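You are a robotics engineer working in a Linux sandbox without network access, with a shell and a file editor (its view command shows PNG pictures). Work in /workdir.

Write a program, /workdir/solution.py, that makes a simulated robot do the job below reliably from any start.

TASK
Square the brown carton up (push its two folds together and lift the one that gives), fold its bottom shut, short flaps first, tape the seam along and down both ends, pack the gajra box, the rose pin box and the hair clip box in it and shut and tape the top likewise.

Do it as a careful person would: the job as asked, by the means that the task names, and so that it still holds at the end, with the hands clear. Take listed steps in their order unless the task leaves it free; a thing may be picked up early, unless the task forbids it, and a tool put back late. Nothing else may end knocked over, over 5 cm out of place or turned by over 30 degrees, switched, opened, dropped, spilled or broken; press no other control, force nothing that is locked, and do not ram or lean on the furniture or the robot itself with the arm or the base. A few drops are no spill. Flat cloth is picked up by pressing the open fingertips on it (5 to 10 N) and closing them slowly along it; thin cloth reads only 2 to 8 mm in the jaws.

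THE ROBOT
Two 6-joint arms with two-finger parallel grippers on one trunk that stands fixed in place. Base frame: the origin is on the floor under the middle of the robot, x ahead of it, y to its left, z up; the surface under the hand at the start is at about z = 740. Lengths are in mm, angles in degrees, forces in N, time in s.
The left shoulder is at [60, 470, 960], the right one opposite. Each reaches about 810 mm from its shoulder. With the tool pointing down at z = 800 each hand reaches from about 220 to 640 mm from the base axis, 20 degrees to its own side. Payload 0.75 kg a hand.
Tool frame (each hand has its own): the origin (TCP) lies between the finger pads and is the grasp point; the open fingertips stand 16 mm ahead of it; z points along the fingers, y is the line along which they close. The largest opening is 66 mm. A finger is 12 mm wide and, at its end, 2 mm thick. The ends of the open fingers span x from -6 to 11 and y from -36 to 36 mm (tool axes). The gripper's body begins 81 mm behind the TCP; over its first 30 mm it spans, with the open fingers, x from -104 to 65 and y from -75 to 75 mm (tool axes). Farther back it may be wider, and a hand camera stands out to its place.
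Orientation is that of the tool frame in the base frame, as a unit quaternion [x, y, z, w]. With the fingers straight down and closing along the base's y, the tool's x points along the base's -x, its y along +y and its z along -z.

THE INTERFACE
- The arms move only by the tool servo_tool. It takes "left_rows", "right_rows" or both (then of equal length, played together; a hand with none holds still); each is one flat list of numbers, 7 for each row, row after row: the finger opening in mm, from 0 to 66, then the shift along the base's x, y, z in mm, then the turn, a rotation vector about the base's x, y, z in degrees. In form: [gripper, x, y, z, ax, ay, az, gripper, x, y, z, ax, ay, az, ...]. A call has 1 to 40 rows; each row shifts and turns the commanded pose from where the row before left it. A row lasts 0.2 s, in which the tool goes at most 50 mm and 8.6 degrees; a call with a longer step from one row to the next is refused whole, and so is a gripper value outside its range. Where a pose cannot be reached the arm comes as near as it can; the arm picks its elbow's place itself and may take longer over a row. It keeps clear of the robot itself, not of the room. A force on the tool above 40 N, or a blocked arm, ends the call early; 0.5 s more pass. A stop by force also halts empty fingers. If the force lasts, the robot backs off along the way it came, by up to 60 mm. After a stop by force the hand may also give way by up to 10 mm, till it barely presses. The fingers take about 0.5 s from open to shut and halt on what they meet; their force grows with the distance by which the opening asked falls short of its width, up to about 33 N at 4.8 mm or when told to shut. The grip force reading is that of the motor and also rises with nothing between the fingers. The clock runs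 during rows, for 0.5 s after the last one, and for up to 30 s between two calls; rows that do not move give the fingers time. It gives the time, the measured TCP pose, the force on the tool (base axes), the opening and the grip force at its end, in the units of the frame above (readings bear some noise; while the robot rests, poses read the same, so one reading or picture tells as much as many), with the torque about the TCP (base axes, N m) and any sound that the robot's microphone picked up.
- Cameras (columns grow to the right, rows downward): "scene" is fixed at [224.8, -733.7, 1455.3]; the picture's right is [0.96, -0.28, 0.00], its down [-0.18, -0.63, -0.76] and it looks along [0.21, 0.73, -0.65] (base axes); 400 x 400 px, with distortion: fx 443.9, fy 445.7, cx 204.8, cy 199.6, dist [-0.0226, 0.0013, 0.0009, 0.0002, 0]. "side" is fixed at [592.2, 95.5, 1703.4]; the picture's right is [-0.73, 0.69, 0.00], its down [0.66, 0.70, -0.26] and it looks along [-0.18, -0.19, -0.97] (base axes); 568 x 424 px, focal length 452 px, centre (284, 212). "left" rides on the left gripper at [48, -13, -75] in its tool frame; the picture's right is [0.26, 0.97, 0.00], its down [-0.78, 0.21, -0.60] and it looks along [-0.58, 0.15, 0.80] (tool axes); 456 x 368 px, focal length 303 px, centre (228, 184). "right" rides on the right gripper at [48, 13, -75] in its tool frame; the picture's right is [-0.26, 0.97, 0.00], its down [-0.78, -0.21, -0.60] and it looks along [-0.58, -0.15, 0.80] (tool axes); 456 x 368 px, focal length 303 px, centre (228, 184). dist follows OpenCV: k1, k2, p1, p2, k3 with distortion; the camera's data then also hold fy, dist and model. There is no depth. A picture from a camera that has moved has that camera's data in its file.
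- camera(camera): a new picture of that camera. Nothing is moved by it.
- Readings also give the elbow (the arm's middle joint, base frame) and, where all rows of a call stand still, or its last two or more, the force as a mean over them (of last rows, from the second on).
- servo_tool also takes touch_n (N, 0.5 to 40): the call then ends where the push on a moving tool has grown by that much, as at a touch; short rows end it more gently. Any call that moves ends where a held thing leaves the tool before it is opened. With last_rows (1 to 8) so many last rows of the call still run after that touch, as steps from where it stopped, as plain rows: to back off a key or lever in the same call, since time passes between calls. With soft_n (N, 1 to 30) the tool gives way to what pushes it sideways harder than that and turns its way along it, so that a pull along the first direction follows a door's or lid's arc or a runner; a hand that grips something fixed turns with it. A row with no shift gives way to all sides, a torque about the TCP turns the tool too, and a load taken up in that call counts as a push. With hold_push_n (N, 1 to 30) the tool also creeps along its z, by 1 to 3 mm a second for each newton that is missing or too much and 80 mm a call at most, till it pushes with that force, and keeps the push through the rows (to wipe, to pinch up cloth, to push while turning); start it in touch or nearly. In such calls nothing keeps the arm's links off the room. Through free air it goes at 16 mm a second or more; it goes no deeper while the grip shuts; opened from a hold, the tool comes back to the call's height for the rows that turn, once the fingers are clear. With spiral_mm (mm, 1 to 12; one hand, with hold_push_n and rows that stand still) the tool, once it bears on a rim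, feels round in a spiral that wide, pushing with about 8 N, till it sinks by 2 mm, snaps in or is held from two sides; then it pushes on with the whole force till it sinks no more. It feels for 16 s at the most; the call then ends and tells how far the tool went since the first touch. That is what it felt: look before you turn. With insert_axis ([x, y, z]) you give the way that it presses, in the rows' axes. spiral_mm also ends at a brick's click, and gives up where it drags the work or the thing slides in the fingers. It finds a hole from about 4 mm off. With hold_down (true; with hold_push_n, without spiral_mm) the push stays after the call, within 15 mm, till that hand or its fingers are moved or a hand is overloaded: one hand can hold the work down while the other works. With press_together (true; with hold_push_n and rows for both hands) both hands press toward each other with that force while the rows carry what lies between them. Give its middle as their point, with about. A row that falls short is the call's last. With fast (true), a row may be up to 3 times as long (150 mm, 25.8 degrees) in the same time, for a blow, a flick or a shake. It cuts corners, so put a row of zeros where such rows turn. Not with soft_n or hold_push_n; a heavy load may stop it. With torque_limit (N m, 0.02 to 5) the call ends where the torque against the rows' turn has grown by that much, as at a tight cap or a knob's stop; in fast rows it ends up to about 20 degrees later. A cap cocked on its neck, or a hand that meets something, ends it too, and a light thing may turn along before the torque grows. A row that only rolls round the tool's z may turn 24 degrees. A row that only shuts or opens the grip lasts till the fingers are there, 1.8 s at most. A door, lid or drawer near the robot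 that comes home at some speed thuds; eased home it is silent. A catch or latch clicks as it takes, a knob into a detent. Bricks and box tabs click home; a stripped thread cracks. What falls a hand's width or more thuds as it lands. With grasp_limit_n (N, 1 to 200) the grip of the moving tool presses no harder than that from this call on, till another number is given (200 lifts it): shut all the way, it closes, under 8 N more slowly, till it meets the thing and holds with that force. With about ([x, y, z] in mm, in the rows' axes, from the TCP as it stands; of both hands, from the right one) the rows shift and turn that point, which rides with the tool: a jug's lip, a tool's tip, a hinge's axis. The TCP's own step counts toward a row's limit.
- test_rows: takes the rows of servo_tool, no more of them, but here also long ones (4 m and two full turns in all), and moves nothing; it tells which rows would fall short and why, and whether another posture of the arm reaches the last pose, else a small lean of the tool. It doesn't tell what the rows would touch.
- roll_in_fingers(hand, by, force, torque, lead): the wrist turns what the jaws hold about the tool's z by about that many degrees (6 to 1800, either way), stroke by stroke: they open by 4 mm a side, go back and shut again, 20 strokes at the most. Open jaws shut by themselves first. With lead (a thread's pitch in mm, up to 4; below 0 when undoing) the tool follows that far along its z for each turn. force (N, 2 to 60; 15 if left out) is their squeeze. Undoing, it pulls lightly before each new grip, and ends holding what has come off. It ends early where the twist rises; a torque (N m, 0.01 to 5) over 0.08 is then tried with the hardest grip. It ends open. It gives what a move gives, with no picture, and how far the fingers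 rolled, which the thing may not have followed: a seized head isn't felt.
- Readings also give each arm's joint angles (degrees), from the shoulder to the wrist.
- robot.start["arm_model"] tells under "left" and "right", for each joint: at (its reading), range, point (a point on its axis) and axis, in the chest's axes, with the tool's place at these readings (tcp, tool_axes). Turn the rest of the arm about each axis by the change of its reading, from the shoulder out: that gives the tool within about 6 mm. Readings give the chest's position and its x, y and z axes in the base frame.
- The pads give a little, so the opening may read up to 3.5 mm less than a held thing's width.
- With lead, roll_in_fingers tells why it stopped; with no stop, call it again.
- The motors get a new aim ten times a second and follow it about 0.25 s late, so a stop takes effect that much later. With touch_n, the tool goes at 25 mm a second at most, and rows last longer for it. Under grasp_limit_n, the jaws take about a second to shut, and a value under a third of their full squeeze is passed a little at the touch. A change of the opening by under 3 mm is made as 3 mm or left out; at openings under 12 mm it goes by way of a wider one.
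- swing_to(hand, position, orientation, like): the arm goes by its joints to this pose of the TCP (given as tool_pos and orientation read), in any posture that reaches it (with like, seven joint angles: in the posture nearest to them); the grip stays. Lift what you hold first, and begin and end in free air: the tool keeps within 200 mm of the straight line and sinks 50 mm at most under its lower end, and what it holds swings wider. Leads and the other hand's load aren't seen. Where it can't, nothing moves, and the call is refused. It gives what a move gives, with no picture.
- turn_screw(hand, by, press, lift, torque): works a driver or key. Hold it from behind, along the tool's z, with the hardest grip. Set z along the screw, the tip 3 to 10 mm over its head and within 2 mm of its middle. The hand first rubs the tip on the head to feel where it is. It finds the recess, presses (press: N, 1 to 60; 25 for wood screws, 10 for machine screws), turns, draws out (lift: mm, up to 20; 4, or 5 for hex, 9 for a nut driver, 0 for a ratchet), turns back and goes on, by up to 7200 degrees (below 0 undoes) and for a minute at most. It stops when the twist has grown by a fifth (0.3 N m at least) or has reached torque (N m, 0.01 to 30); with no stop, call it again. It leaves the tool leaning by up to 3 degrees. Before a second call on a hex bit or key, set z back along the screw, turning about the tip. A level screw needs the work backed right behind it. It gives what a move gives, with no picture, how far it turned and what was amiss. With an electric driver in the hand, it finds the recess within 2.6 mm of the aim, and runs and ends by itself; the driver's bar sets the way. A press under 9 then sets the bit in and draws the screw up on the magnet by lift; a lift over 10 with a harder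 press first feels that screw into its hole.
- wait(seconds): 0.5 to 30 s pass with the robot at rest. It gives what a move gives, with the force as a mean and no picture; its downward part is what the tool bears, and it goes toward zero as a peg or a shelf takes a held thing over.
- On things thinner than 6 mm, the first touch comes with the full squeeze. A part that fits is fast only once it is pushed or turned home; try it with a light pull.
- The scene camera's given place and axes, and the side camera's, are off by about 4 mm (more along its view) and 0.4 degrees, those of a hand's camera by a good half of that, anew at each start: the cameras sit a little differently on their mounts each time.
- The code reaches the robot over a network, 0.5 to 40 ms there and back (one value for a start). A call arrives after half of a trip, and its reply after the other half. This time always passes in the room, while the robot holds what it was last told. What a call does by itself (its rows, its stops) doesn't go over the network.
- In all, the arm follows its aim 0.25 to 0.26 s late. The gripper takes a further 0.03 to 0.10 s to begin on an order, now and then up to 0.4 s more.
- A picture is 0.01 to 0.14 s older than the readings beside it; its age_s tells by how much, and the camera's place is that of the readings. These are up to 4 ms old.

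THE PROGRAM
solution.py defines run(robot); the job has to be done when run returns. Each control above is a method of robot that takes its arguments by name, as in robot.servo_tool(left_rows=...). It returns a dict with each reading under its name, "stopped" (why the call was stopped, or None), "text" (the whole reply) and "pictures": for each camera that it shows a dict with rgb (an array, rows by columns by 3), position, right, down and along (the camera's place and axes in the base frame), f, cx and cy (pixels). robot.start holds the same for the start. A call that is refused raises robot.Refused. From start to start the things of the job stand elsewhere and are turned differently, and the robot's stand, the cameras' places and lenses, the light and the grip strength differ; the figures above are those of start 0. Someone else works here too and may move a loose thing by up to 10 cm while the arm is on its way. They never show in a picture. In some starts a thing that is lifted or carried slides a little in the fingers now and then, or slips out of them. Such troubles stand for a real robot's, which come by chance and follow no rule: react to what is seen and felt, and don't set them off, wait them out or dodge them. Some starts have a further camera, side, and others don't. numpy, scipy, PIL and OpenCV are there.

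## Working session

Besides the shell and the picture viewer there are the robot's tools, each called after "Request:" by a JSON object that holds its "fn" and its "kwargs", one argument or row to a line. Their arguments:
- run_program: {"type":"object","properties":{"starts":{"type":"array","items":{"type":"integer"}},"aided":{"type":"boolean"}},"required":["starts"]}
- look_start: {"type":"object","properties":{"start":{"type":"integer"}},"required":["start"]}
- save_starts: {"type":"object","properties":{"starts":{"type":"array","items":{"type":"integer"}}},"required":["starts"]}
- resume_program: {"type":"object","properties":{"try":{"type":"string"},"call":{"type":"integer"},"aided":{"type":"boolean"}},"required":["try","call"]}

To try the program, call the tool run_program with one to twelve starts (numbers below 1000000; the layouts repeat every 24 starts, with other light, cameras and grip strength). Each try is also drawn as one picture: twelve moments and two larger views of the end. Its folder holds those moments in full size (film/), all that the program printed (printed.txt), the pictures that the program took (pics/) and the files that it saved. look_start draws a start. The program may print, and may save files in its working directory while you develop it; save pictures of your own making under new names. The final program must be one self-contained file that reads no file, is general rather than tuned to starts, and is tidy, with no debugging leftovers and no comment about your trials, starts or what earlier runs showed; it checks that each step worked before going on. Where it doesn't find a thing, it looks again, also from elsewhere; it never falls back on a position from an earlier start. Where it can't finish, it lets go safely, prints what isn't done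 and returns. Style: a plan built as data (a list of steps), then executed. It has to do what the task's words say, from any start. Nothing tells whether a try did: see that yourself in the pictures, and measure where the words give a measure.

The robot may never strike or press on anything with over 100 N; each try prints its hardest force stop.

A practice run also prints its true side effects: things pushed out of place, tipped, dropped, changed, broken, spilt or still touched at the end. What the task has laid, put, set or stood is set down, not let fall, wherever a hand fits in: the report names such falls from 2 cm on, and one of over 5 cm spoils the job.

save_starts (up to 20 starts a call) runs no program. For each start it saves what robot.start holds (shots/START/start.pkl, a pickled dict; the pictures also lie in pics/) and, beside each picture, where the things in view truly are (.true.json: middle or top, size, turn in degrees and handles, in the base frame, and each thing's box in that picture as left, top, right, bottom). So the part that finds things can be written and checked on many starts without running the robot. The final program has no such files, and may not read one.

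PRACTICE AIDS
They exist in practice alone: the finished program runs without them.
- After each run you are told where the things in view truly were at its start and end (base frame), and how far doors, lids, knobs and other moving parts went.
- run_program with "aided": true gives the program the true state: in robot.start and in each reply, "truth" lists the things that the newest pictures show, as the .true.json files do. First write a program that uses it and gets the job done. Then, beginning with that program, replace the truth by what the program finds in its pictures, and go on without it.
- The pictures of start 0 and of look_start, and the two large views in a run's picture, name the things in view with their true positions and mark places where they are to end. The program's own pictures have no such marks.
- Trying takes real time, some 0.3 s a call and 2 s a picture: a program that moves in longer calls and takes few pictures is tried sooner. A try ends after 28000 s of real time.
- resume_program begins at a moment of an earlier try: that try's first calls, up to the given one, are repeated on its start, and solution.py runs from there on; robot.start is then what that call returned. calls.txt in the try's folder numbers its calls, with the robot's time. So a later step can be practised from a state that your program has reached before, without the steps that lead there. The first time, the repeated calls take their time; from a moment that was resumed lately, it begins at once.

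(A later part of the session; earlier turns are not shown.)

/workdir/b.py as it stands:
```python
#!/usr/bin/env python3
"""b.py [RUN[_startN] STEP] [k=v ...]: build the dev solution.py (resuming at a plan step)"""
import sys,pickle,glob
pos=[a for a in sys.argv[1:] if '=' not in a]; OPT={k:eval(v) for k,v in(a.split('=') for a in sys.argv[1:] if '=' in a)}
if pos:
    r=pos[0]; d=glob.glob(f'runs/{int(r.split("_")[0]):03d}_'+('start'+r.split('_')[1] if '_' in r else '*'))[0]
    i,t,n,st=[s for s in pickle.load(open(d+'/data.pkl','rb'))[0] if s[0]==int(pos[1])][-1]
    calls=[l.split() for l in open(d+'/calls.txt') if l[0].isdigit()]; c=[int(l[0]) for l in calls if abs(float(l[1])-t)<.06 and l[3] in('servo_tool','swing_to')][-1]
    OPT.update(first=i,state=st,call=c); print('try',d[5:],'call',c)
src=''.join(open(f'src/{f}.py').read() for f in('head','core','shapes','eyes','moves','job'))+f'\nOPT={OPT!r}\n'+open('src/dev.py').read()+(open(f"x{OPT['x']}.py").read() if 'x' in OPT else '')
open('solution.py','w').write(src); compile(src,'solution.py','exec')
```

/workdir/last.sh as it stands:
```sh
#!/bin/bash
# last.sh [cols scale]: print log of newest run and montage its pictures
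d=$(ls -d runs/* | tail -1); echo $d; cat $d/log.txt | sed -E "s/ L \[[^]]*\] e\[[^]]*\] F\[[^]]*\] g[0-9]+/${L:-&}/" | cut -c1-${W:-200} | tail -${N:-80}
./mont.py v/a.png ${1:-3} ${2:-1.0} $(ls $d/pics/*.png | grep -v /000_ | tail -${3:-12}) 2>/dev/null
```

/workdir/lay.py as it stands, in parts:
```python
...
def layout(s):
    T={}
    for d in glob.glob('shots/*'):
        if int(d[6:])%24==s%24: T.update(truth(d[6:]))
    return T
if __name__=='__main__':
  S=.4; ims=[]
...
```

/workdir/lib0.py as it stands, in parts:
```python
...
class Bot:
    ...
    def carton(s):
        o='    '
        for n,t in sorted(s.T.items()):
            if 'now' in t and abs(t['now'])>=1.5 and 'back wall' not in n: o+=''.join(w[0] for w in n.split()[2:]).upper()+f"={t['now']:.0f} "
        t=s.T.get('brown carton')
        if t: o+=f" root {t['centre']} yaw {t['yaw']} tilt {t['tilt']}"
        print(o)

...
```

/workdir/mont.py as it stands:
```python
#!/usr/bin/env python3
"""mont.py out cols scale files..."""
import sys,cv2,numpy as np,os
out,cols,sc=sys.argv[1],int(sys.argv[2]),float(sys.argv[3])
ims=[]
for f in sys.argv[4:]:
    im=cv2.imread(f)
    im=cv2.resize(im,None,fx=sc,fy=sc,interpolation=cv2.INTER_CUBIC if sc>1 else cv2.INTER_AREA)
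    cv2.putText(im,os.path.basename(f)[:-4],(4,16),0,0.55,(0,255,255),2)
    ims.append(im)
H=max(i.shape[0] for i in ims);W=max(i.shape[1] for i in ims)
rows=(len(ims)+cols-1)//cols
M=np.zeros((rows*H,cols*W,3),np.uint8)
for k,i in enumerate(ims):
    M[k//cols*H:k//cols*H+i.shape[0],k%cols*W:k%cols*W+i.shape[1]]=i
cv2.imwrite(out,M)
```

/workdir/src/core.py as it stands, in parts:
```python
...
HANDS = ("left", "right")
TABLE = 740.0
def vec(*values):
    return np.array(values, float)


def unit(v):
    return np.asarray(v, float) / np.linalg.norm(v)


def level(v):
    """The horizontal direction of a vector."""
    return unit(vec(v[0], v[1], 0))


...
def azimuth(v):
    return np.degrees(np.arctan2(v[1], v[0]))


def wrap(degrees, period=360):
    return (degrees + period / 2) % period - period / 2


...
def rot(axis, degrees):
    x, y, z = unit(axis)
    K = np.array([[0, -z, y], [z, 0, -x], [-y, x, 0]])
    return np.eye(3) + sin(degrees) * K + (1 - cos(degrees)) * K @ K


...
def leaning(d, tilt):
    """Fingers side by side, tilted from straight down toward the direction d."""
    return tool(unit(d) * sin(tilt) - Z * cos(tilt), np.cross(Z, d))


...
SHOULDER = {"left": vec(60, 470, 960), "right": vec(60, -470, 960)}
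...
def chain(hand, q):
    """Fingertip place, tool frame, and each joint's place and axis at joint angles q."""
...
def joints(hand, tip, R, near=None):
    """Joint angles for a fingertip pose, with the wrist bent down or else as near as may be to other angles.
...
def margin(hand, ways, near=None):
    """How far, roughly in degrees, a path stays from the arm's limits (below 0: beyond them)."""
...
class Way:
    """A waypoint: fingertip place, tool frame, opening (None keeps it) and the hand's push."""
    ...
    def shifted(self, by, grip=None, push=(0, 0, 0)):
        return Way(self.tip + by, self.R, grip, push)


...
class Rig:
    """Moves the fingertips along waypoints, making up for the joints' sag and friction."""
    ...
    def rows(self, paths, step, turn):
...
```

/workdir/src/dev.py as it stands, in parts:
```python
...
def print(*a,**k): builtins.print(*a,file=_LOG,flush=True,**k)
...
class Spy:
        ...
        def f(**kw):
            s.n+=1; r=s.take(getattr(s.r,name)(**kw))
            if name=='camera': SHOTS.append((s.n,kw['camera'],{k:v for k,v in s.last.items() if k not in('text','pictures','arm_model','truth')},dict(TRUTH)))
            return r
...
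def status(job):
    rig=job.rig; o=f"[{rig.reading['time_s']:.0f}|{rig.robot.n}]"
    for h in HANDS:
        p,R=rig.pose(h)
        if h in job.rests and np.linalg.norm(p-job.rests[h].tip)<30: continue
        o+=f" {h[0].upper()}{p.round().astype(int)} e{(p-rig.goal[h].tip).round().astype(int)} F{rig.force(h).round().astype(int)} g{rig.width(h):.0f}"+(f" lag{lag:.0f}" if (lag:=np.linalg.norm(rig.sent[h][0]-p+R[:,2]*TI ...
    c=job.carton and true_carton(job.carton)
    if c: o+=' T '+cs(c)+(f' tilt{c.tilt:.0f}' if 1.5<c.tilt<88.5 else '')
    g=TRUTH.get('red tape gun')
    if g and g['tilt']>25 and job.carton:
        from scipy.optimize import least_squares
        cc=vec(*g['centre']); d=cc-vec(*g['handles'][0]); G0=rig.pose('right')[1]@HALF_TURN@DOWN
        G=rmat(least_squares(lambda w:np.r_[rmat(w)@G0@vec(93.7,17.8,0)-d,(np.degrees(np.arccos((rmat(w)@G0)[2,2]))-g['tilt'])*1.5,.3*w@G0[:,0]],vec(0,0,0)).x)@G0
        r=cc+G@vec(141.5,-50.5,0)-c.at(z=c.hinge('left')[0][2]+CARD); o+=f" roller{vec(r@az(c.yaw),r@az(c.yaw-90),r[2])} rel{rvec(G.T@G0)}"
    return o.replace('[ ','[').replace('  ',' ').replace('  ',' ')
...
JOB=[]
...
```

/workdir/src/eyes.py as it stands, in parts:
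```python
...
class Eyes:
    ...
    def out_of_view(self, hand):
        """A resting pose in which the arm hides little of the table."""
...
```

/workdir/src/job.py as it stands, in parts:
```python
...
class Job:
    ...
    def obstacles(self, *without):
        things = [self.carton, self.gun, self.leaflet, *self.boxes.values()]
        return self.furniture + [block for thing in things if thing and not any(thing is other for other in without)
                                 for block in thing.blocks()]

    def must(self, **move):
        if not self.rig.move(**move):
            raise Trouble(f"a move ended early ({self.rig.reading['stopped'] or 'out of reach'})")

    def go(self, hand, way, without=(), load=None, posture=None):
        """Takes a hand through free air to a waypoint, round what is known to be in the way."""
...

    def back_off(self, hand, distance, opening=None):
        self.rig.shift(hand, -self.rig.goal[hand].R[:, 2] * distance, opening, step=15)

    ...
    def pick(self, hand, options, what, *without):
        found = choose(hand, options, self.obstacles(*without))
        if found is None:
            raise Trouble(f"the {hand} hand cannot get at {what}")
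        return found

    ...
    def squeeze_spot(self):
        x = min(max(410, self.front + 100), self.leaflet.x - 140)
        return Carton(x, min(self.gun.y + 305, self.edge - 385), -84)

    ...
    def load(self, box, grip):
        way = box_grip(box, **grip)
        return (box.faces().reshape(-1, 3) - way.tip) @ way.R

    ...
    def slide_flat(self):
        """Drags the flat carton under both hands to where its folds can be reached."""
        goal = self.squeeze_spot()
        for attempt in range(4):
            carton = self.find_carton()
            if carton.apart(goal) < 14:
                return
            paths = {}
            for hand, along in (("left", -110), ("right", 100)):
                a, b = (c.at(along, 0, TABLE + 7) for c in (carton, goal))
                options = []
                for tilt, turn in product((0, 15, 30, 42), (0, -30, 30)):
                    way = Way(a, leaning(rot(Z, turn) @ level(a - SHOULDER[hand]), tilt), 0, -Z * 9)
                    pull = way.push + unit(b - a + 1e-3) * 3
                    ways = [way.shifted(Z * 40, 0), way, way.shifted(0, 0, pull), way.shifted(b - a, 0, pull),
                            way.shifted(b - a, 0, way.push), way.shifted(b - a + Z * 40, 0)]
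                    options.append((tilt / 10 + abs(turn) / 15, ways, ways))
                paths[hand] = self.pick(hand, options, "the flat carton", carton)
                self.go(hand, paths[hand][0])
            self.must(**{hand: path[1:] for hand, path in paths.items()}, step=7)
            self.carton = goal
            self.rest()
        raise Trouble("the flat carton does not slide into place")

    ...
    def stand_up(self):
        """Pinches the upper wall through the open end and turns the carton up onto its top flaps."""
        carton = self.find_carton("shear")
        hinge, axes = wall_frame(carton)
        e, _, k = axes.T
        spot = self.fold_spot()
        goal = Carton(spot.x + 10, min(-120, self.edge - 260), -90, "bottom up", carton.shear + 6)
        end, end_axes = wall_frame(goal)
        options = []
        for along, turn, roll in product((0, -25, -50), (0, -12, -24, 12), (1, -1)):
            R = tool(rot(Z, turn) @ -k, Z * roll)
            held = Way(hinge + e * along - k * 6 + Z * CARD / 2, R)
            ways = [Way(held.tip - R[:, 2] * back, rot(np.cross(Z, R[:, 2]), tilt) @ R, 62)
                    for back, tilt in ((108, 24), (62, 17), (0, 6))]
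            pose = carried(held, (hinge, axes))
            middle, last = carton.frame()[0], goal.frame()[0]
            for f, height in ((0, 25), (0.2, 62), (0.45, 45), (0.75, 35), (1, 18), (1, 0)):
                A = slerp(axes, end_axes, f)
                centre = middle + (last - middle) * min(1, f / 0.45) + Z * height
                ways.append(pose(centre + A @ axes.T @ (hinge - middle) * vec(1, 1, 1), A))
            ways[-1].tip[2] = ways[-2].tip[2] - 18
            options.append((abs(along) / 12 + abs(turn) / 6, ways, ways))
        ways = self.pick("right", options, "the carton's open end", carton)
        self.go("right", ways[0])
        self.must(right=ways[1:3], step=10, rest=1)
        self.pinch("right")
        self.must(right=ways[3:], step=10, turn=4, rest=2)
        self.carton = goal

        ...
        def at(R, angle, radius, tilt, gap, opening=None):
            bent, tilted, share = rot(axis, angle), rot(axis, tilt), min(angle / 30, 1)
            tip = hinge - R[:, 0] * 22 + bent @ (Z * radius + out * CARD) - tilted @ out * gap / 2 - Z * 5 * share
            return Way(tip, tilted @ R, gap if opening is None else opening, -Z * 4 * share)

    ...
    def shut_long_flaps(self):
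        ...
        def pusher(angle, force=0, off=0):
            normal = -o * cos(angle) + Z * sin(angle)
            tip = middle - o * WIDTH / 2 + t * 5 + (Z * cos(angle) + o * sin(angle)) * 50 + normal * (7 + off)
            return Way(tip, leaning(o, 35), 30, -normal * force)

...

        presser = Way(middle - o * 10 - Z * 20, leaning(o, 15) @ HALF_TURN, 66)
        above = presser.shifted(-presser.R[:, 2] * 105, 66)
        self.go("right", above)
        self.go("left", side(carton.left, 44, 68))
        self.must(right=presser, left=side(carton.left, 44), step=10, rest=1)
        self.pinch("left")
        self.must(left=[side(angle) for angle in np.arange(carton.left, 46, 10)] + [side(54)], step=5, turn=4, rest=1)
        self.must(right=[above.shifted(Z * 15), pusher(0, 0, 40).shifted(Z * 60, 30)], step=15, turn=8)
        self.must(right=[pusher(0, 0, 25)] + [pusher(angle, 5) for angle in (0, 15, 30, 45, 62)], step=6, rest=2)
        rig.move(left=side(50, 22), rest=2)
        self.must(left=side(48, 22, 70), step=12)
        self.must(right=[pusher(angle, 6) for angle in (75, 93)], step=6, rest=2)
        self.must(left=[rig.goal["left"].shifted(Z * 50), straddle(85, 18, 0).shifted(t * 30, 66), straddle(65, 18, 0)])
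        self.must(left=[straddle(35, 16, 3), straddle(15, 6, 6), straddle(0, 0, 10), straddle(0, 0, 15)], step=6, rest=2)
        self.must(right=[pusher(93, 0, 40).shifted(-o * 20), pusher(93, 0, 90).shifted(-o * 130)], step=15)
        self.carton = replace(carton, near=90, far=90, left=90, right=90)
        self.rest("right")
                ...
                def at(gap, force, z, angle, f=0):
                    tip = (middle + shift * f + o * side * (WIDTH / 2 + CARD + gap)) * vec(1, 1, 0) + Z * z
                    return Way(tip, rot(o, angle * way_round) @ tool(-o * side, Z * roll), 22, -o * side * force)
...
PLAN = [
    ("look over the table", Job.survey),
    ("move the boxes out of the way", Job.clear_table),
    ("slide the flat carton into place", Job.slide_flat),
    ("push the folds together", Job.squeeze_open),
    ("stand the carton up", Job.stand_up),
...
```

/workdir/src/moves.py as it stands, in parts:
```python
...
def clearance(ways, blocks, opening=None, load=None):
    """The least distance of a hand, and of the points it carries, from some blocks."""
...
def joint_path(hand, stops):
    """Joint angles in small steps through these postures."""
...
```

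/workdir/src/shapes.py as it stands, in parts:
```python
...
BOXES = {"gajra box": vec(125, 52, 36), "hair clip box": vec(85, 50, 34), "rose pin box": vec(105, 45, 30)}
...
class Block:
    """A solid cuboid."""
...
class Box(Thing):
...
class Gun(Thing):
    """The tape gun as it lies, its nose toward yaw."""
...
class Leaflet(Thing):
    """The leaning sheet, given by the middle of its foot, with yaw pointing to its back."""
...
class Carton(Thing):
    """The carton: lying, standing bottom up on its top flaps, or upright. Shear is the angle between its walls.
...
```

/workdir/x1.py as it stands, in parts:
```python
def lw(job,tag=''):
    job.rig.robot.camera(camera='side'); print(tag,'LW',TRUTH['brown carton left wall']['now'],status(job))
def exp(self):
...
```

```bash
cd /workdir && cat > dry2.py <<'E'
#!/usr/bin/env python3
"""dry2.py [layouts...] [last=N]: kinematic dry run of the plan with perfect vision"""
import sys,pickle,glob,time,traceback,lay
exec(''.join(open(f'src/{f}.py').read() for f in('head','core','shapes','eyes','moves','job')))
np.set_printoptions(precision=0,suppress=True,linewidth=200)
TAB={0:(208,224,602,-186),1:(250,175,652,-228),2:(255,270,637,-227),3:(208,224,602,-180),4:(208,220,566,-183),5:(255,118,651,-280),6:(252,271,642,-135),7:(255,272,619,-130),8:(208,224,596,-180),9:(250,224,622,-145),10:(254,273,650,-125),11:(255,221,638,-153),12:(255,272,649,-130),13:(250,266,650,-120),14:(206,224,538,-96),15:(254,271,635,-196),16:(208,273,598,-135),17:(303,219,678,-230),18:(250,220,616,-110),19:(253,270,597,-108),20:(255,268,637,-135),21:(250,267,622,-60),22:(206,222,606,-183),23:(255,272,656,-155)}
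OPT={k:eval(v) for k,v in(a.split('=') for a in sys.argv[1:] if '=' in a)}
NOTE=[]; V=OPT.get('v',0)
class Bot:
    def __init__(s,d): s.start=pickle.load(open(f'shots/{d}/start.pkl','rb'))
class DryRig(Rig):
    held=3.5
    def pose(s,h): return (s.goal[h].tip,s.goal[h].R) if h in s.goal else Rig.pose(s,h)
    def angles(s,h): return s.q[h] if h in s.q else Rig.angles(s,h)
    def width(s,h): return max(s.goal[h].grip,s.held)
    def force(s,h): return -s.goal[h].push
    def move(s,step=30,turn=6,rest=0,free=False,options=None,**paths):
        for h,ws in paths.items():
            ws=ws if isinstance(ws,list) else [ws]; m=margin(h,[s.goal[h]]+ws,s.q[h]); q0=s.q[h]
            s.rows({h:ws},step,turn)
            fr=[f for f in traceback.extract_stack() if f.name not in('must','move','go','rest','shift','grip','pinch','release','back_off')][-1]
            if m<OPT.get('m',0): NOTE.append(f'{fr.name}:{h[0]}{"~" if free else ""}{m:.0f}'+(f' {q0}->{s.q[h]}' if V else ''))
            c=clearance(ws,JOB.obstacles(JOB.carton,*JOB.boxes.values(),JOB.gun)[1:],66)
            if c<0: NOTE.append(f'{fr.name}:{h[0]} hits {c:.0f}')
        return True
    def swing(s,h,way,q): s.q[h]=joints(h,way.tip,way.R,q); s.goal[h]=Way(way.tip,way.R,s.goal[h].grip)
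_route=route
def route(hand,first,last,blocks,opening,load=None):
    st=_route(hand,first,last,blocks,opening,load); c=clearance([Way(*chain(hand,q)[:2]) for q in joint_path(hand,st)],blocks,opening,load)
    if c<0: NOTE.append(f'{[f for f in traceback.extract_stack() if f.name not in("route","go","rest")][-1].name}:{hand[0]} route {c:.0f}')
    return st
class DryJob(Job):
    def find_box(s,n,*a): s.rig.held=BOXES[n][1]; return s.boxes[n]
    def find_gun(s,*a): s.rig.held=21; return s.gun
    def pinch(s,h): s.rig.held=3.5; Job.pinch(s,h)
    def find_carton(s,*k,**ch):
        s.carton=replace(s.carton,**ch)
        if s.carton.stance=='lying' and s.carton.shear==55: s.carton.shear=OPT.get('sh',48)
        return s.carton
    def pull_closer(s,b): Job.pull_closer(s,b); NOTE.append('pull')
def dry(n):
    global JOB
    T=lay.layout(n); job=JOB=DryJob(Bot(n)); job.rig=job.eyes.rig=DryRig(job.rig.robot); job.rig.reading=dict(job.rig.reading,heard='rip '*12)
    job.eyes.close_look=lambda h,t:t; job.eyes.views=lambda:[]; job.eyes.view=lambda c:None
    job.front,job.edge,lx,ly=TAB[n]; job.leaflet=Leaflet(lx,ly,0)
    for b in BOXES: job.boxes[b]=Box(*T[b]['centre'][:2],T[b]['yaw'],b,BOXES[b])
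    g=T.get('red tape gun'); job.gun=Gun(*g['centre'][:2],g['yaw']) if g else Gun(job.front+200,job.edge-690,2)
    t=T['brown carton left wall']; u=np.cross(Z,-vec(*t['axis'])); c=vec(*t['pivot'])-u*30; job.carton=Carton(c[0],c[1],wrap(azimuth(u)+90,180)-90)
    job.furniture=[Block((job.front+400,job.edge-600,TABLE-50),np.eye(3),(800,1200,100)),Block((20,0,780),np.eye(3),(300,1200,100))]
    for h in HANDS: job.rests[h]=job.eyes.out_of_view(h); job.go(h,job.rests[h])
    t0=time.time(); out=[]
    for i,(name,step,*args) in list(enumerate(PLAN))[1:OPT.get('last',99)+1]:
        NOTE.clear(); t1=time.time()
        try: getattr(job,step.__name__)(*args)
        except Exception as e:
            out.append(f'{i} FAIL {e!r}'); 
            if not isinstance(e,Trouble): traceback.print_exc()
            break
        if time.time()-t1>8: NOTE.append(f'{time.time()-t1:.0f}s')
        if NOTE and i>=OPT.get('first',0): out.append(f'{i} '+', '.join(NOTE))
    print(f'L{n} ({time.time()-t0:.0f}s)',' | '.join(out),flush=True)
if __name__=='__main__':
    from multiprocessing import Pool
    Pool(2).map(dry,[int(a) for a in sys.argv[1:] if '=' not in a] or range(24),1)
E
chmod +x dry2.py; export OMP_NUM_THREADS=1; ./dry2.py last=3
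```

```text
L0 (2s) 2 FAIL Trouble('the left hand cannot get at the flat carton')
L1 (2s) 
L2 (2s) 
L3 (3s) 
L4 (2s) 
L5 (2s) 2 FAIL Trouble('the left hand cannot get at the flat carton')
L7 (1s) 
L6 (2s) 
L9 (1s) 
L8 (2s) 
L11 (1s) 
L10 (2s) 
L12 (2s) 
L13 (1s) 
L14 (2s) 
L15 (2s) 
L17 (1s) 
L16 (2s) 
L18 (1s) 
L20 (1s) 
L19 (3s) 
L21 (1s) 
L23 (1s) 
L22 (2s) 
```

```bash
cd /workdir && python3 - <<'E'
s=open('src/job.py').read()
old=s[s.index("            for hand, along in ((\"left\", -110)"):s.index("                paths[hand] = self.pick(hand, options, \"the flat carton\"")]
new='''            for hand, end in zip(HANDS, (-1, 1)):
                options = []
                for along, across, tilt, turn in product((110, 145), (0, -45, -85), (0, 15, 30, 42), (0, -30, 30)):
                    a, b = (c.at(along * end, across, TABLE + 7) for c in (carton, goal))
                    way = Way(a, leaning(rot(Z, turn) @ level(a - SHOULDER[hand]), tilt), 0, -Z * 9)
                    pull = way.push + unit(b - a + 1e-3) * 3
                    ways = [way.shifted(Z * 40, 0), way, way.shifted(0, 0, pull), way.shifted(b - a, 0, pull),
                            way.shifted(b - a, 0, way.push), way.shifted(b - a + Z * 40, 0)]
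                    options.append((tilt / 10 + abs(turn) / 15 + along / 30 - across / 30, ways, ways))
'''
s=s.replace(old,new)
open('src/job.py','w').write(s)
E
cat > d1.py <<'E'
import sys; sys.argv=sys.argv[:1]+['last=4']+sys.argv[1:]
exec(open('dry2.py').read().split("if __name__")[0])
_choose=choose
def choose(hand,options,blocks=()):
    options=list(options); r=_choose(hand,options,blocks)
    if r is None:
        for cost,ways,_ in sorted(options,key=lambda o:o[0])[:OPT.get('n',30)]:
            print(round(cost,1),'clear',np.array([clearance([w],blocks,60) for w in ways]),'margin',np.array([margin(hand,ways[:i+1]) for i in range(len(ways))]),joints(hand,ways[0].tip,ways[0].R),joints(hand,ways[-1].tip,ways[-1].R))
    return r
dry(OPT.get('L',1))
E
export OMP_NUM_THREADS=1; python3 d1.py; sed -n '/^def run/,$p' e8.py; cat runs/020*/log.txt | cut -c1-150 | head -30
```

```text
0.0 clear [-13.  10.  14.  16. 111. 170. 195. 174. 156.] margin [ -1.  -1.  -1.  -1.  -1.  -2. -44. -60. -60.] [  87.   17.  151.  -93.   65. -103.] [ 39.  28.  79.   0.  73. 129.]
0.0 clear [-13.  10.  14.  16. 111. 170. 195. 174. 156.] margin [-1. -1. -1. -1. -1. -1. -1. -1. -1.] [ 87.  17. 151. -93.  65.  77.] [ 39.  28.  79.   0.  73. -51.]
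2.0 clear [-13.  10.  14.  16. 112. 169. 194. 172. 154.] margin [ 12.  12.  12.  12.  12.  -3. -38. -55. -55.] [  88.   21.  138.  -77.   69. -112.] [ 43.  34.  69.  -9.  85. 134.]
2.0 clear [-13.  10.  14.  16. 112. 169. 194. 172. 154.] margin [12. 12. 12. 12. 12. 12. 12. 12. 12.] [ 88.  21. 138. -77.  69.  68.] [ 43.  34.  69.  -9.  85. -46.]
2.0 clear [-13.  12.  14.  16. 111. 171. 194. 172. 154.] margin [-13. -13. -13. -13. -13. -13. -56. -68. -69.] [  81.   14.  163. -116.   65.  -93.] [ 35.  23.  87.  11.  63. 120.]
2.0 clear [-13.  12.  14.  16. 111. 171. 194. 172. 154.] margin [-13. -13. -13. -13. -13. -13. -13. -13. -13.] [  81.   14.  163. -116.   65.   87.] [ 35.  23.  87.  11.  63. -60.]
2.1 clear [-13.   7.  14.  16. 110. 170. 195. 174. 156.] margin [  4.   4.   4.   4.   4.  -2. -43. -58. -58.] [  88.   18.  146.  -90.   65. -107.] [ 41.  31.  73.   0.  76. 131.]
2.1 clear [-13.   7.  14.  16. 110. 170. 195. 174. 156.] margin [4. 4. 4. 4. 4. 4. 4. 4. 4.] [ 88.  18. 146. -90.  65.  73.] [ 41.  31.  73.   0.  76. -49.]
4.0 clear [-13.  12.  14.  16. 111. 169. 193. 171. 153.] margin [ 26.  25.  25.  25.  25.  -5. -36. -53. -53.] [  86.   27.  124.  -66.   76. -119.] [ 46.  42.  58. -16.  98. 137.]
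4.0 clear [-13.  12.  14.  16. 111. 169. 193. 171. 153.] margin [26. 25. 25. 25. 25. 25. 25. 15. 15.] [ 86.  27. 124. -66.  76.  61.] [ 46.  42.  58. -16.  98. -43.]
4.1 clear [-13.   7.  14.  16. 110. 169. 194. 172. 154.] margin [ 17.  17.  17.  17.  17.  -4. -37. -54. -54.] [  89.   23.  133.  -76.   70. -115.] [ 45.  38.  62.  -8.  89. 136.]
4.1 clear [-13.   7.  14.  16. 110. 169. 194. 172. 154.] margin [17. 17. 17. 17. 17. 17. 17. 17. 17.] [ 89.  23. 133. -76.  70.  65.] [ 45.  38.  62.  -8.  89. -44.]
4.1 clear [-13.   9.  14.  16. 110. 170. 194. 172. 154.] margin [ -8.  -8.  -8.  -8.  -8.  -8. -53. -65. -66.] [  83.   15.  158. -112.   63.  -97.] [ 37.  26.  83.  11.  64. 123.]
4.1 clear [-13.   9.  14.  16. 110. 170. 194. 172. 154.] margin [-8. -8. -8. -8. -8. -8. -8. -8. -8.] [  83.   15.  158. -112.   63.   83.] [ 37.  26.  83.  11.  64. -57.]
4.2 clear [-13.   5.  14.  16. 109. 169. 196. 174. 156.] margin [  9.   9.   9.   9.   9.  -3. -41. -56. -56.] [  89.   20.  141.  -88.   65. -111.] [ 43.  35.  67.   0.  78. 133.]
4.2 clear [-13.   5.  14.  16. 109. 169. 196. 174. 156.] margin [9. 9. 9. 9. 9. 9. 9. 9. 9.] [ 89.  20. 141. -88.  65.  69.] [ 43.  35.  67.   0.  78. -47.]
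6.1 clear [-13.   9.  14.  16. 109. 168. 193. 171. 153.] margin [ 31.  30.  28.  26.  26.  -6. -35. -53. -53.] [  87.   29.  119.  -65.   77. -122.] [ 48.  47.  48. -16. 102. 137.]
6.1 clear [-13.   9.  14.  16. 109. 168. 193. 171. 153.] margin [31. 30. 28. 26. 26. 26. 26.  9.  9.] [ 87.  29. 119. -65.  77.  58.] [ 48.  47.  48. -16. 102. -43.]
6.2 clear [-13.   5.  14.  16. 109. 168. 195. 172. 154.] margin [ 23.  23.  23.  23.  23.  -5. -37. -52. -52.] [  89.   26.  127.  -74.   71. -119.] [ 47.  43.  54.  -8.  92. 137.]
6.2 clear [-13.   5.  14.  16. 109. 168. 195. 172. 154.] margin [23. 23. 23. 23. 23. 23. 23. 13. 13.] [ 89.  26. 127. -74.  71.  61.] [ 47.  43.  54.  -8.  92. -43.]
6.2 clear [-13.   6.  14.  16. 108. 170. 195. 172. 154.] margin [ -3.  -3.  -3.  -3.  -3.  -3. -50. -63. -63.] [  85.   16.  153. -108.   62. -101.] [ 40.  29.  78.  10.  66. 126.]
6.2 clear [-13.   6.  14.  16. 108. 170. 195. 172. 154.] margin [-3. -3. -3. -3. -3. -3. -3. -3. -3.] [  85.   16.  153. -108.   62.   79.] [ 40.  29.  78.  10.  66. -54.]
8.2 clear [-13.   6.  14.  16. 108. 168. 194. 171. 153.] margin [ 36.  33.  26.  25.  25.  -7. -36. -53. -53.] [  87.   32.  113.  -64.   79. -124.] [ 50.  54.  35. -16. 109. 137.]
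8.2 clear [-13.   6.  14.  16. 108. 168. 194. 171. 153.] margin [36. 33. 26. 25. 25. 25. 25. -0. -0.] [ 87.  32. 113. -64.  79.  56.] [ 50.  54.  35. -16. 109. -43.]
L1 (3s) 4 FAIL Trouble("the right hand cannot get at the carton's open end")
def run(robot):
    b=Bot(robot); b.cam('side'); c,u,v=frontframe(b)
    t=b.T['brown carton back bottom flap']; m=V(*t['centre']); edge=m-v*35
    R=tool(v,Z)
    if ik('right',edge,R)[5]**2>ik('right',edge,tool(v,-Z))[5]**2: R=tool(v,-Z)
    print(ik('right',edge-v*40,R),ik('right',edge+v*60,R))
    b.by('left',u*20+Z*150); b.go('left',V(350,200,950),DOWN)
    b.by('right',-u*10+Z*60,g=50)
    b.play({'right':[PT('right',edge-v*50-u*100+Z*60,slerp(b.cmd['right'][1],R,.5)),PT('right',edge-v*30,R)]},still=3); b.show('front'); print(b.q('right'))
    e=b.cmd['right'][0]-b.pose('right')[0]; b.by('right',e*[0,0,1]); b.cam('right')
    b.by('right',v*108,step=10,still=2); b.show('in'); b.carton()
    b.grip('right',0); b.show('pinch'); b.carton()
    P=edge+v*78; R1=rot(Z,-35)@rot(Y,90)@rot(Z,-np.degrees(np.arctan2(v[1],v[0])))@R; P1=V(410,-70,893)
    Pm=V(400,-170,960)
    b.play({'right':[PT('right',P+Z*30,R)]},step=10,still=2); b.show('lift'); b.cam('side'); b.carton()
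    b.play({'right':[PT('right',Pm,slerp(R,R1,.4)),PT('right',Pm+V(0,40,0),slerp(R,R1,.7)),PT('right',P1+Z*40,R1)]},step=12,turn=4,still=3); b.show('hang'); b.cam('side','scene'); b.carton()
    b.play({'right':[PT('right',P1-Z*2,R1)]},step=5,still=3); b.show('down'); b.carton()
    b.grip('right',40); b.carton(); b.by('right',Z*100-Y*5,step=12); b.go('right',V(330,-300,1000)); b.cam('side','scene'); b.carton()
[  77.4   35.9  141.6 -106.6   89.3   87.6] [  57.6   37.1  132.5 -126.    83.9   81.6]
   extra {'right hand out of reach, approached as far as the arm can': "row 14 (row 14: the arm would meet the robot's body; short by 3.0 mm and 1.0 d
   STOPPED None
[171.6] front: L [347 195 949] e[-3 -5 -1] F[ 3 -1  0] g0 R [ 306 -232  868] e[0 0 0] F[-1  0  2] g50
[  78.3   34.4  143.7 -105.7   88.    87.3]
[175.4] in: L [347 195 949] e[-3 -5 -1] F[ 2 -2  0] g0 R [ 411 -224  868] e[-2  1  0] F[-1 -1  2] g50
    LW=61 RW=61  root [463.0, -146.0, 742.0] yaw -86.0 tilt 0
[177.2] pinch: L [347 195 949] e[-3 -5 -1] F[ 3 -2  0] g0 R [ 411 -224  867] e[-2  1 -1] F[-1 -1  1] g3
    LW=64 RW=61  root [463.0, -155.0, 743.0] yaw -87.0 tilt 1
[178.9] lift: L [347 195 949] e[-3 -5 -1] F[ 2 -2  0] g0 R [ 411 -219  888] e[ -2  -2 -11] F[ 0 -1 -3] g3
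    LW=64 RW=61  root [467.0, -152.0, 765.0] yaw -88.0 tilt 1
[185.2] hang: L [347 195 949] e[-3 -5 -1] F[ 3 -2  0] g0 R [408 -68 942] e[-2  1 -7] F[-4 -4 -2] g3
    LW=65 RW=65  root [328.0, 31.0, 870.0] yaw -125.0 tilt 86
[188.1] down: L [347 195 949] e[-3 -5 -1] F[ 3 -2  0] g0 R [413 -69 913] e[3 1 6] F[ 2  2 13] g3
    BBF=2 FTF=2 LW=71 RW=71  root [322.0, 32.0, 856.0] yaw -125.0 tilt 90
    FTF=2 LW=71 RW=71  root [322.0, 32.0, 856.0] yaw -125.0 tilt 90
    FTF=2 LW=71 RW=71  root [322.0, 32.0, 856.0] yaw -125.0 tilt 90
```

```bash
cd /workdir && python3 - <<'E'
s=open('src/job.py').read()
s=s.replace('''            ways = [Way(held.tip - R[:, 2] * back, rot(np.cross(Z, R[:, 2]), tilt) @ R, 62)
                    for back, tilt in ((108, 24), (62, 17), (0, 6))]''','''            ways = [Way(held.tip - R[:, 2] * back + Z * up, rot(np.cross(Z, R[:, 2]), tilt) @ R, 64)
                    for back, up, tilt in ((100, 6, 36), (62, 0, 25), (0, 0, 7))]''')
s=s.replace("x = min(max(410, self.front + 100), self.leaflet.x - 140)","x = min(max(420, self.front + 100), self.leaflet.x - 135)")
open('src/job.py','w').write(s)
E
export OMP_NUM_THREADS=1; ./dry2.py last=7
```

```text
L1 (3s) 
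L0 (3s) 
L2 (3s) 
L3 (3s) 
L4 (3s) 
L5 (4s) 
L6 (3s) 7 shut_long_flaps:r-152, shut_long_flaps:r-152, shut_long_flaps:r-152, shut_long_flaps:r~-145
L7 (3s) 
L9 (2s) 
L8 (3s) 
L11 (2s) 
L10 (3s) 
L13 (2s) 
L12 (3s) 
L14 (3s) 
L15 (3s) 
L17 (2s) 7 shut_long_flaps:r-146, shut_long_flaps:r-146, shut_long_flaps:r-146, shut_long_flaps:r~-138
L16 (4s) 
L18 (3s) 
L19 (3s) 
L20 (2s) 
L21 (3s) 
L22 (3s) 
L23 (2s) 
```

```bash
cd /workdir && python3 - <<'E'
s=open('src/job.py').read()
s=s.replace('''        self.must(right=[above.shifted(Z * 15), pusher(0, 0, 40).shifted(Z * 60, 30)], step=15, turn=8)
''','''        self.must(right=above.shifted(Z * 15), step=15)
        self.go("right", pusher(0, 0, 40).shifted(Z * 60, 30))
''')
open('src/job.py','w').write(s)
E
export OMP_NUM_THREADS=1; ./dry2.py first=7; ./b.py 69 4 last=7 verbose=2
```

```text
L1 (4s) 10 turn_over:l-1, turn_over:l-1 | 12 FAIL Trouble('the left hand cannot get at a place to hand the box over')
L0 (5s) 10 turn_over:l-1, turn_over:l-1 | 12 pack:r~-4 | 13 FAIL Trouble('the hair clip box could not be gripped')
L2 (4s) 10 turn_over:l-0, turn_over:l-0 | 12 FAIL Trouble('the left hand cannot get at a place to hand the box over')
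L3 (7s) 10 turn_over:r~-4, turn_over:l-1, turn_over:l-1 | 12 pack:r~-4 | 13 pack:r~-4 | 14 pack:r~-4 | 16 shut_long_flaps:l~-2, shut_long_flaps:l-2, shut_long_flaps:l-112, shut_long_flaps:l-112, shut_long_flaps:l-108, shut_long_flaps:l-119, shut_long_flaps:l-119 | 17 tape:l-114, tape:l~-114, stroke:r hits -2
L4 (7s) 10 turn_over:l-1, turn_over:l-1 | 12 pack:r~-4 | 14 pack:r~-4 | 16 shut_long_flaps:l~-2, shut_long_flaps:l-2, shut_long_flaps:l-112, shut_long_flaps:l-112, shut_long_flaps:l-108, shut_long_flaps:l-119, shut_long_flaps:l-119 | 17 tape:l-114, tape:l~-114, stroke:r hits -2
L5 (4s) 10 turn_over:l-1, turn_over:l-1 | 12 FAIL Trouble('the left hand cannot get at a place to hand the box over')
L6 (4s) 12 FAIL Trouble('the left hand cannot get at a place to hand the box over')
L7 (4s) 10 turn_over:l-1, turn_over:l-1 | 12 FAIL Trouble('the left hand cannot get at a place to hand the box over')
L9 (3s) 10 turn_over:r~-2, turn_over:l-1, turn_over:l-1 | 12 FAIL Trouble('the left hand cannot get at a place to hand the box over')
L8 (6s) 10 turn_over:r~-4, turn_over:l-1, turn_over:l-1 | 12 pack:r~-4 | 14 pack:r~-4 | 16 shut_long_flaps:l~-2, shut_long_flaps:l-2, shut_long_flaps:l-112, shut_long_flaps:l-112, shut_long_flaps:l-108, shut_long_flaps:l-119, shut_long_flaps:l-119 | 17 tape:l-114, tape:l~-114, stroke:r hits -2
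L10 (4s) 10 turn_over:l-1, turn_over:l-1 | 12 FAIL Trouble('the left hand cannot get at a place to hand the box over')
L11 (3s) 10 turn_over:l-1, turn_over:l-1 | 12 FAIL Trouble('the left hand cannot get at a place to hand the box over')
L12 (4s) 10 turn_over:l-1, turn_over:l-1 | 12 FAIL Trouble('the left hand cannot get at a place to hand the box over')
L13 (3s) 12 FAIL Trouble('the left hand cannot get at a place to hand the box over')
L15 (4s) 12 FAIL Trouble('the left hand cannot get at a place to hand the box over')
L14 (6s) 10 turn_over:l-1, turn_over:l-1 | 12 pack:r~-4 | 13 pack:r~-4 | 14 pack:r~-4 | 16 shut_long_flaps:l~-2, shut_long_flaps:l-2, shut_long_flaps:l-112, shut_long_flaps:l-112, shut_long_flaps:l-108, shut_long_flaps:l-119, shut_long_flaps:l-119 | 17 tape:l-114, tape:l~-114, stroke:r hits -2
L16 (5s) 10 turn_over:r~-0 | 12 FAIL Trouble('the left hand cannot get at a place to hand the box over')
L17 (3s) 10 turn_over:l~-6, turn_over:l-8, turn_over:l-8, turn_over:l-8, turn_over:l~-6 | 12 FAIL Trouble('the left hand cannot get at a place to hand the box over')
L18 (4s) 10 turn_over:r~-2, turn_over:l-1, turn_over:l-1 | 12 FAIL Trouble('the left hand cannot get at a place to hand the box over')
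L19 (4s) 10 turn_over:l-1, turn_over:l-1 | 12 FAIL Trouble('the left hand cannot get at a place to hand the box over')
L20 (3s) 12 FAIL Trouble('the left hand cannot get at a place to hand the box over')
L21 (4s) 10 turn_over:r~-2, turn_over:l-1, turn_over:l-1 | 12 FAIL Trouble('the left hand cannot get at a place to hand the box over')
L23 (3s) 10 turn_over:l-1, turn_over:l-1 | 12 FAIL Trouble('the left hand cannot get at a place to hand the box over')
L22 (7s) 10 turn_over:l-1, turn_over:l-1 | 12 pack:r~-4 | 13 pack:r~-4 | 14 pack:r~-0 | 16 shut_long_flaps:l~-2, shut_long_flaps:l-2, shut_long_flaps:l-112, shut_long_flaps:l-112, shut_long_flaps:l-108, shut_long_flaps:l-119, shut_long_flaps:l-119 | 17 tape:l-114, tape:l~-114, stroke:r hits -2
try 069_start1 call 65
```

Request:
{"fn": "resume_program", "kwargs": {
  "try": "069_start1",
  "call": 65,
  "aided": true
}}

```text
start 1: the program ran to its end; ended at 169 s after 16 calls; force stops 0; side effects: carton back is still touched; carton left is still touched; carton back bottom is still touched; carton left bottom is still touched; picture: runs/070_start1/film.png
truly, at the start (base frame, mm): brown carton middle [399.0, -132.0, 742.0], turned -96.0 degrees; gajra box middle [331.0, 94.0, 758.0], turned -87.0 degrees; brown carton inside top [360.0, -128.0, 813.0], turned -96.0 degrees; rose pin box middle [476.0, 47.0, 755.0], turned -46.0 degrees; hair clip box middle [611.0, 98.0, 757.0], turned 100.0 degrees; brown carton back wall middle [385.0, -271.0, 751.0], turned to 178.0 degrees (shut 90.0, open 0.0); brown carton back bottom flap middle [304.0, -263.0, 751.0], turned to 0.0 degrees (shut 90.0, open 0.0); brown carton right bottom flap middle [305.0, -293.0, 744.0], turned to -0.0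 degrees (shut 90.0, open 0.0); brown carton front bottom flap middle [318.0, -124.0, 742.0], turned to 0.0 degrees (shut 90.0, open 0.0); brown carton left wall middle [402.0, -102.0, 748.0], turned to 2.0 degrees (shut 90.0, open 0.0); brown carton left bottom flap middle [325.0, -94.0, 748.0], turned to 0.0 degrees (shut 90.0, open 0.0); brown carton back top flap middle [466.0, -279.0, 751.0], turned to 0.0 degrees (shut 90.0, open 0.0); brown carton front top flap middle [480.0, -140.0, 742.0], turned to 0.0 degrees (shut 90.0, open 0.0); brown carton left top flap middle [479.0, -110.0, 748.0], turned to 0.0 degrees (shut 90.0, open 0.0); red tape gun middle [471.0, -481.0, 769.0], turned 2.0 degrees; carton leaflet middle [741.0, -231.0, 873.0], turned -89.0 degrees
truly, at the end (base frame, mm): brown carton middle [324.0, -260.0, 862.0], turned -86.0 degrees; gajra box middle [321.0, 153.0, 758.0], turned -180.0 degrees; rose pin box middle [461.0, 154.0, 755.0], turned 0.0 degrees; hair clip box middle [611.0, 98.0, 757.0], turned 100.0 degrees; brown carton back bottom flap middle [450.0, -189.0, 938.0], turned to 2.0 degrees (shut 90.0, open 0.0); brown carton left wall middle [378.0, -123.0, 859.0], turned to 116.3 degrees (shut 90.0, open 0.0); brown carton left bottom flap middle [381.0, -124.0, 936.0], turned to 1.4 degrees (shut 90.0, open 0.0); brown carton back wall middle [448.0, -189.0, 856.0], turned to 63.7 degrees (shut 90.0, open 0.0); brown carton left top flap middle [374.0, -123.0, 782.0], turned to 0.0 degrees (shut 90.0, open 0.0); brown carton back top flap middle [443.0, -189.0, 775.0], turned to 2.2 degrees (shut 90.0, open 0.0); brown carton front bottom flap middle [328.0, -260.0, 943.0], turned to 1.3 degrees (shut 90.0, open 0.0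); brown carton right bottom flap middle [397.0, -326.0, 936.0], turned to 0.0 degrees (shut 90.0, open 0.0); brown carton front top flap middle [321.0, -260.0, 780.0], turned to 1.4 degrees (shut 90.0, open 0.0); brown carton right wall middle [394.0, -326.0, 859.0], turned to 116.3 degrees (shut 90.0, open 0.0); carton leaflet middle [741.0, -231.0, 873.0], turned -89.0 degrees; red tape gun middle [471.0, -481.0, 769.0], turned 2.0 degrees
truly, parts that move: brown carton back wall turns from 90 (shut) to 0 (open) degrees: 178 at the start, 63.7 to 178 on the way, 63.7 at the end; brown carton back bottom flap turns from 90 (shut) to 0 (open) degrees: 0 at the start, -4.6 to 2.1 on the way, 2 at the end; brown carton right bottom flap turns from 90 (shut) to 0 (open) degrees: -0 at the start, -0 to -0 on the way, 0 at the end; brown carton front bottom flap turns from 90 (shut) to 0 (open) degrees: 0 at the start, 0 to 1.3 on the way, 1.3 at the end; brown carton left wall turns from 90 (shut) to 0 (open) degrees: 2 at the start, 2 to 116.3 on the way, 116.3 at the end; brown carton left bottom flap turns from 90 (shut) to 0 (open) degrees: 0 at the start, 0 to 1.4 on the way, 1.4 at the end; brown carton back top flap turns from 90 (shut) to 0 (open) degrees: 0 at the start, 0 to 2.2 on the way, 2.2 at the end; brown carton front top flap turns from 90 (shut) to 0 (open) degrees: 0 at the start, 0 to 2.4 on the way, 1.4 at the end
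```

```bash
cd /workdir && ./last.sh 4 0.7 12
```

```text
runs/070_start1
== 4 stand the carton up [136|65] T 416,-180,-79 sh47
  carton 410,-177,-78 sh50 err -6,2,1 T 416,-180,-79 sh47
   [146|70] R[382 -227 855] e[2 2 2] F[0 -1 1] g66 T 416,-180,-79 sh47
   [148|72] R[383 -227 856] e[3 2 3] F[-1 -1 1] g3 T 416,-179,-80 sh46 tilt88
   [156|74] R[442 -169 905] e[6 -5 10] F[1 -1 9] g2 T 378,-147,-85 sh54
== 5 square the carton [156|74] R[442 -169 905] e[6 -5 10] F[1 -1 9] g2 T 378,-147,-85 sh54 f0,2,0,1
  carton 373,-147,-84 sh52 f0,0,0,0 err -5,0,1 T 378,-147,-85 sh54 f0,2,0,1
   SHORT left  row 36 (row 36: the arm would meet the other arm; short by 4.0 mm and 0.0 degrees)
   [169|79] L[355 -135 872] e[0 0 0] F[-7 10 2] g0 R[448 -177 904] e[13 -13 8] F[3 -6 6] g2 T 386,-224,-87 sh116 f0,2,1,1
!! FAILED Trouble('a move ended early (out of reach)') ['run:1497', 'bend_square:1067', 'must:757']
[169|81] L[355 -135 872] e[0 0 0] F[-7 10 2] g0 R[448 -177 904] e[13 -13 8] F[3 -6 6] g2 T 386,-224,-87 sh116 f0,2,1,1
real 33s
```

```bash
cd /workdir && ./last.sh 2 1.3 2 >/dev/null; sed -n '/^def run/,$p' runs/033*/solution.py | head -50;  cat runs/033*/log.txt | cut -c1-170 | head -40
```

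```text
def run(robot):
    b=Bot(robot); b.cam('side'); R0=tool(-Z,az(50)*np.sign(b.pose('right')[1][:,1]@az(50))); b.nB=50; b.g['right']=0
    b.cmd['right']=(V(420,-75,911),R0) if 0 else b.cmd['right']
    m=V(365,-90,897)
    def hinge(name,d):
        t=b.T['brown carton back wall']; nB=az(b.nB); e=rot(Z,90)@nB; c=V(*t['centre']); c[2]=898
        return c-nB*(1.75+d)+e*(100 if name=='left' else -100)
    holdat(b,m+az(0)*72,0,R0,50); b.cam('side'); print(b.T['brown carton back wall'],b.pose('right')[0])
    push(b,'left',hinge('left',45),az(90))
    holdat(b,m+az(-180)*72,-180,R0,50); b.cam('side'); print(b.T['brown carton back wall'],b.pose('right')[0])
    push(b,'left',hinge('right',50),az(90),pre=20)
    holdat(b,m+az(-105)*72,-105,R0,50); b.cam('side'); print(b.T['brown carton back wall'],b.pose('right')[0])
    c=V(*b.T['brown carton back wall']['centre']); c[2]=902
    push(b,'left',c+az(75)*141.75,az(75),pre=20,end=96,F=6); b.cam('side','scene')
[193.9] held: L [344 241 950] e[0 0 0] F[ 2 -2  0] g0 R [430 -88 912] e[-7  2 -1] F[ 2 -2 13] g3
    BBF=2 BTF=7 LW=64 RW=64  root [297.0, -53.0, 865.0] yaw -87.0 tilt 94
{'name': 'brown carton back wall', 'centre': [430.0, -107.0, 856.0], 'moves': 'turns', 'axis': [0.07, 0.01, 1.0], 'pivot': [434.0, -207.0, 857.0], 'now': 116.1, 'shut_ope
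[200.9] fold 0: L [380  13 955] e[ 6  9 -4] F[-2  4  0] g0 R [430 -88 912] e[-7  2 -1] F[ 1 -1 11] g3
    BBF=2 BTF=7 LBF=3 LW=83 RW=83  root [287.0, -98.0, 864.0] yaw -87.0 tilt 94
[202.9] fold 30: L [379  -9 946] e[ 5  9 -5] F[-3  6  0] g0 R [430 -88 912] e[-7  2 -1] F[ 2 -1 10] g3
    BTF=8 LBF=6 LW=108 RW=108  root [296.0, -157.0, 863.0] yaw -87.0 tilt 93
[205.0] fold 60: L [379 -27 926] e[ 2  8 -6] F[-5  8  1] g0 R [431 -89 912] e[-6  1 -2] F[ 3 -2 10] g3
    BTF=8 LBF=4 LTF=-2 LW=125 RW=125  root [318.0, -193.0, 862.0] yaw -87.0 tilt 93
[207.1] fold 90: L [384 -36 914] e[2 4 9] F[-5  9  9] g0 R [433 -89 911] e[-4  1 -2] F[ 4 -1  7] g3
    BTF=8 LTF=-4 LW=134 RW=134  root [333.0, -210.0, 862.0] yaw -88.0 tilt 93
[208.6] fold 104: L [386 -38 914] e[ 2  0 20] F[-6  8 15] g0 R [434 -91 911] e[-3 -1 -2] F[5 1 5] g3
    BTF=8 LTF=-4 LW=135 RW=135  root [336.0, -212.0, 862.0] yaw -88.0 tilt 94
    BTF=8 LTF=-2 LW=88 RW=88  root [289.0, -109.0, 864.0] yaw -88.0 tilt 93
[219.7] held: L [385 115 972] e[ 2  0 -6] F[ 2 -2 -1] g0 R [283 -84 912] e[-10   6  -1] F[ 0 -1  6] g3
    LW=88 RW=88  root [431.0, -69.0, 859.0] yaw 93.0 tilt 91
{'name': 'brown carton back wall', 'centre': [287.0, -72.0, 856.0], 'moves': 'turns', 'axis': [-0.02, 0.0, 1.0], 'pivot': [283.0, 28.0, 856.0], 'now': 92.2, 'shut_open': 
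[223.3] fold 0: L [333  47 957] e[ 2  7 -1] F[-2  2  1] g0 R [283 -84 912] e[-10   6  -1] F[ 0 -1  7] g3
    LW=88 RW=88  root [431.0, -69.0, 859.0] yaw 93.0 tilt 91
[225.2] fold 30: L [336  26 949] e[ 4  8 -3] F[-1  3  0] g0 R [283 -84 912] e[-10   6  -1] F[ 0 -1  6] g3
    LW=65 RW=65  root [421.0, -123.0, 859.0] yaw 93.0 tilt 91
[227.3] fold 60: L [340  11 930] e[ 7 10 -3] F[-1  4  0] g0 R [283 -84 912] e[-10   6  -1] F[-1 -2  7] g3
    LW=54 RW=54  root [409.0, -148.0, 858.0] yaw 93.0 tilt 91
[229.4] fold 90: L [343   4 908] e[6 9 1] F[0 2 1] g0 R [283 -84 912] e[-10   6  -1] F[ 0 -1  7] g3
    LW=50 RW=50  root [404.0, -155.0, 858.0] yaw 93.0 tilt 91
[231.0] fold 104: L [345   2 898] e[6 6 2] F[1 1 1] g0 R [283 -84 912] e[-10   6  -1] F[ 0 -2  7] g3
    LW=50 RW=50  root [403.0, -156.0, 858.0] yaw 93.0 tilt 91
    LW=70 RW=70  root [425.0, -111.0, 860.0] yaw 93.0 tilt 92
[239.2] held: L [340 150 977] e[ 1 -1 -2] F[ 2 -2 -1] g0 R [ 333 -151  912] e[-13   8  -1] F[0 0 9] g3
    FTF=3 LW=69 RW=69  root [400.0, -30.0, 856.0] yaw 168.0 tilt 90
{'name': 'brown carton back wall', 'centre': [323.0, -151.0, 856.0], 'moves': 'turns', 'axis': [0.0, 0.0, 1.0], 'pivot': [226.0, -128.0, 856.0], 'now': 110.9, 'shut_open'
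[243.8] fold 0: L [351  -2 961] e[ 6  8 -3] F[-2  3  0] g0 R [ 333 -151  912] e[-13   8  -1] F[-1 -2 10] g3
    FTF=3 LW=69 RW=69  root [400.0, -30.0, 856.0] yaw 168.0 tilt 90
[245.6] fold 30: L [348 -22 951] e[ 8  8 -2] F[-2  5  0] g0 R [ 333 -151  912] e[-13   8  -1] F[-1 -1  9] g3
    FBF=4 LW=54 RW=54  root [429.0, -55.0, 856.0] yaw 168.0 tilt 90
[247.7] fold 60: L [345 -36 930] e[ 4  7 -2] F[-2  3  0] g0 R [ 333 -151  912] e[-13   8  -1] F[-1  0 10] g3
    LW=46 RW=46  root [440.0, -69.0, 856.0] yaw 168.0 tilt 90
[249.8] fold 90: L [349 -42 916] e[ 0  2 11] F[-4  4  8] g0 R [ 334 -151  912] e[-13   9  -1] F[0 0 6] g3
    FTF=-2 LW=43 RW=43  root [444.0, -76.0, 856.0] yaw 168.0 tilt 90
[250.9] fold 96: L [350 -43 915] e[-1  0 15] F[-2  3  9] g0 R [ 334 -151  912] e[-13   9  -1] F[0 0 8] g3
```

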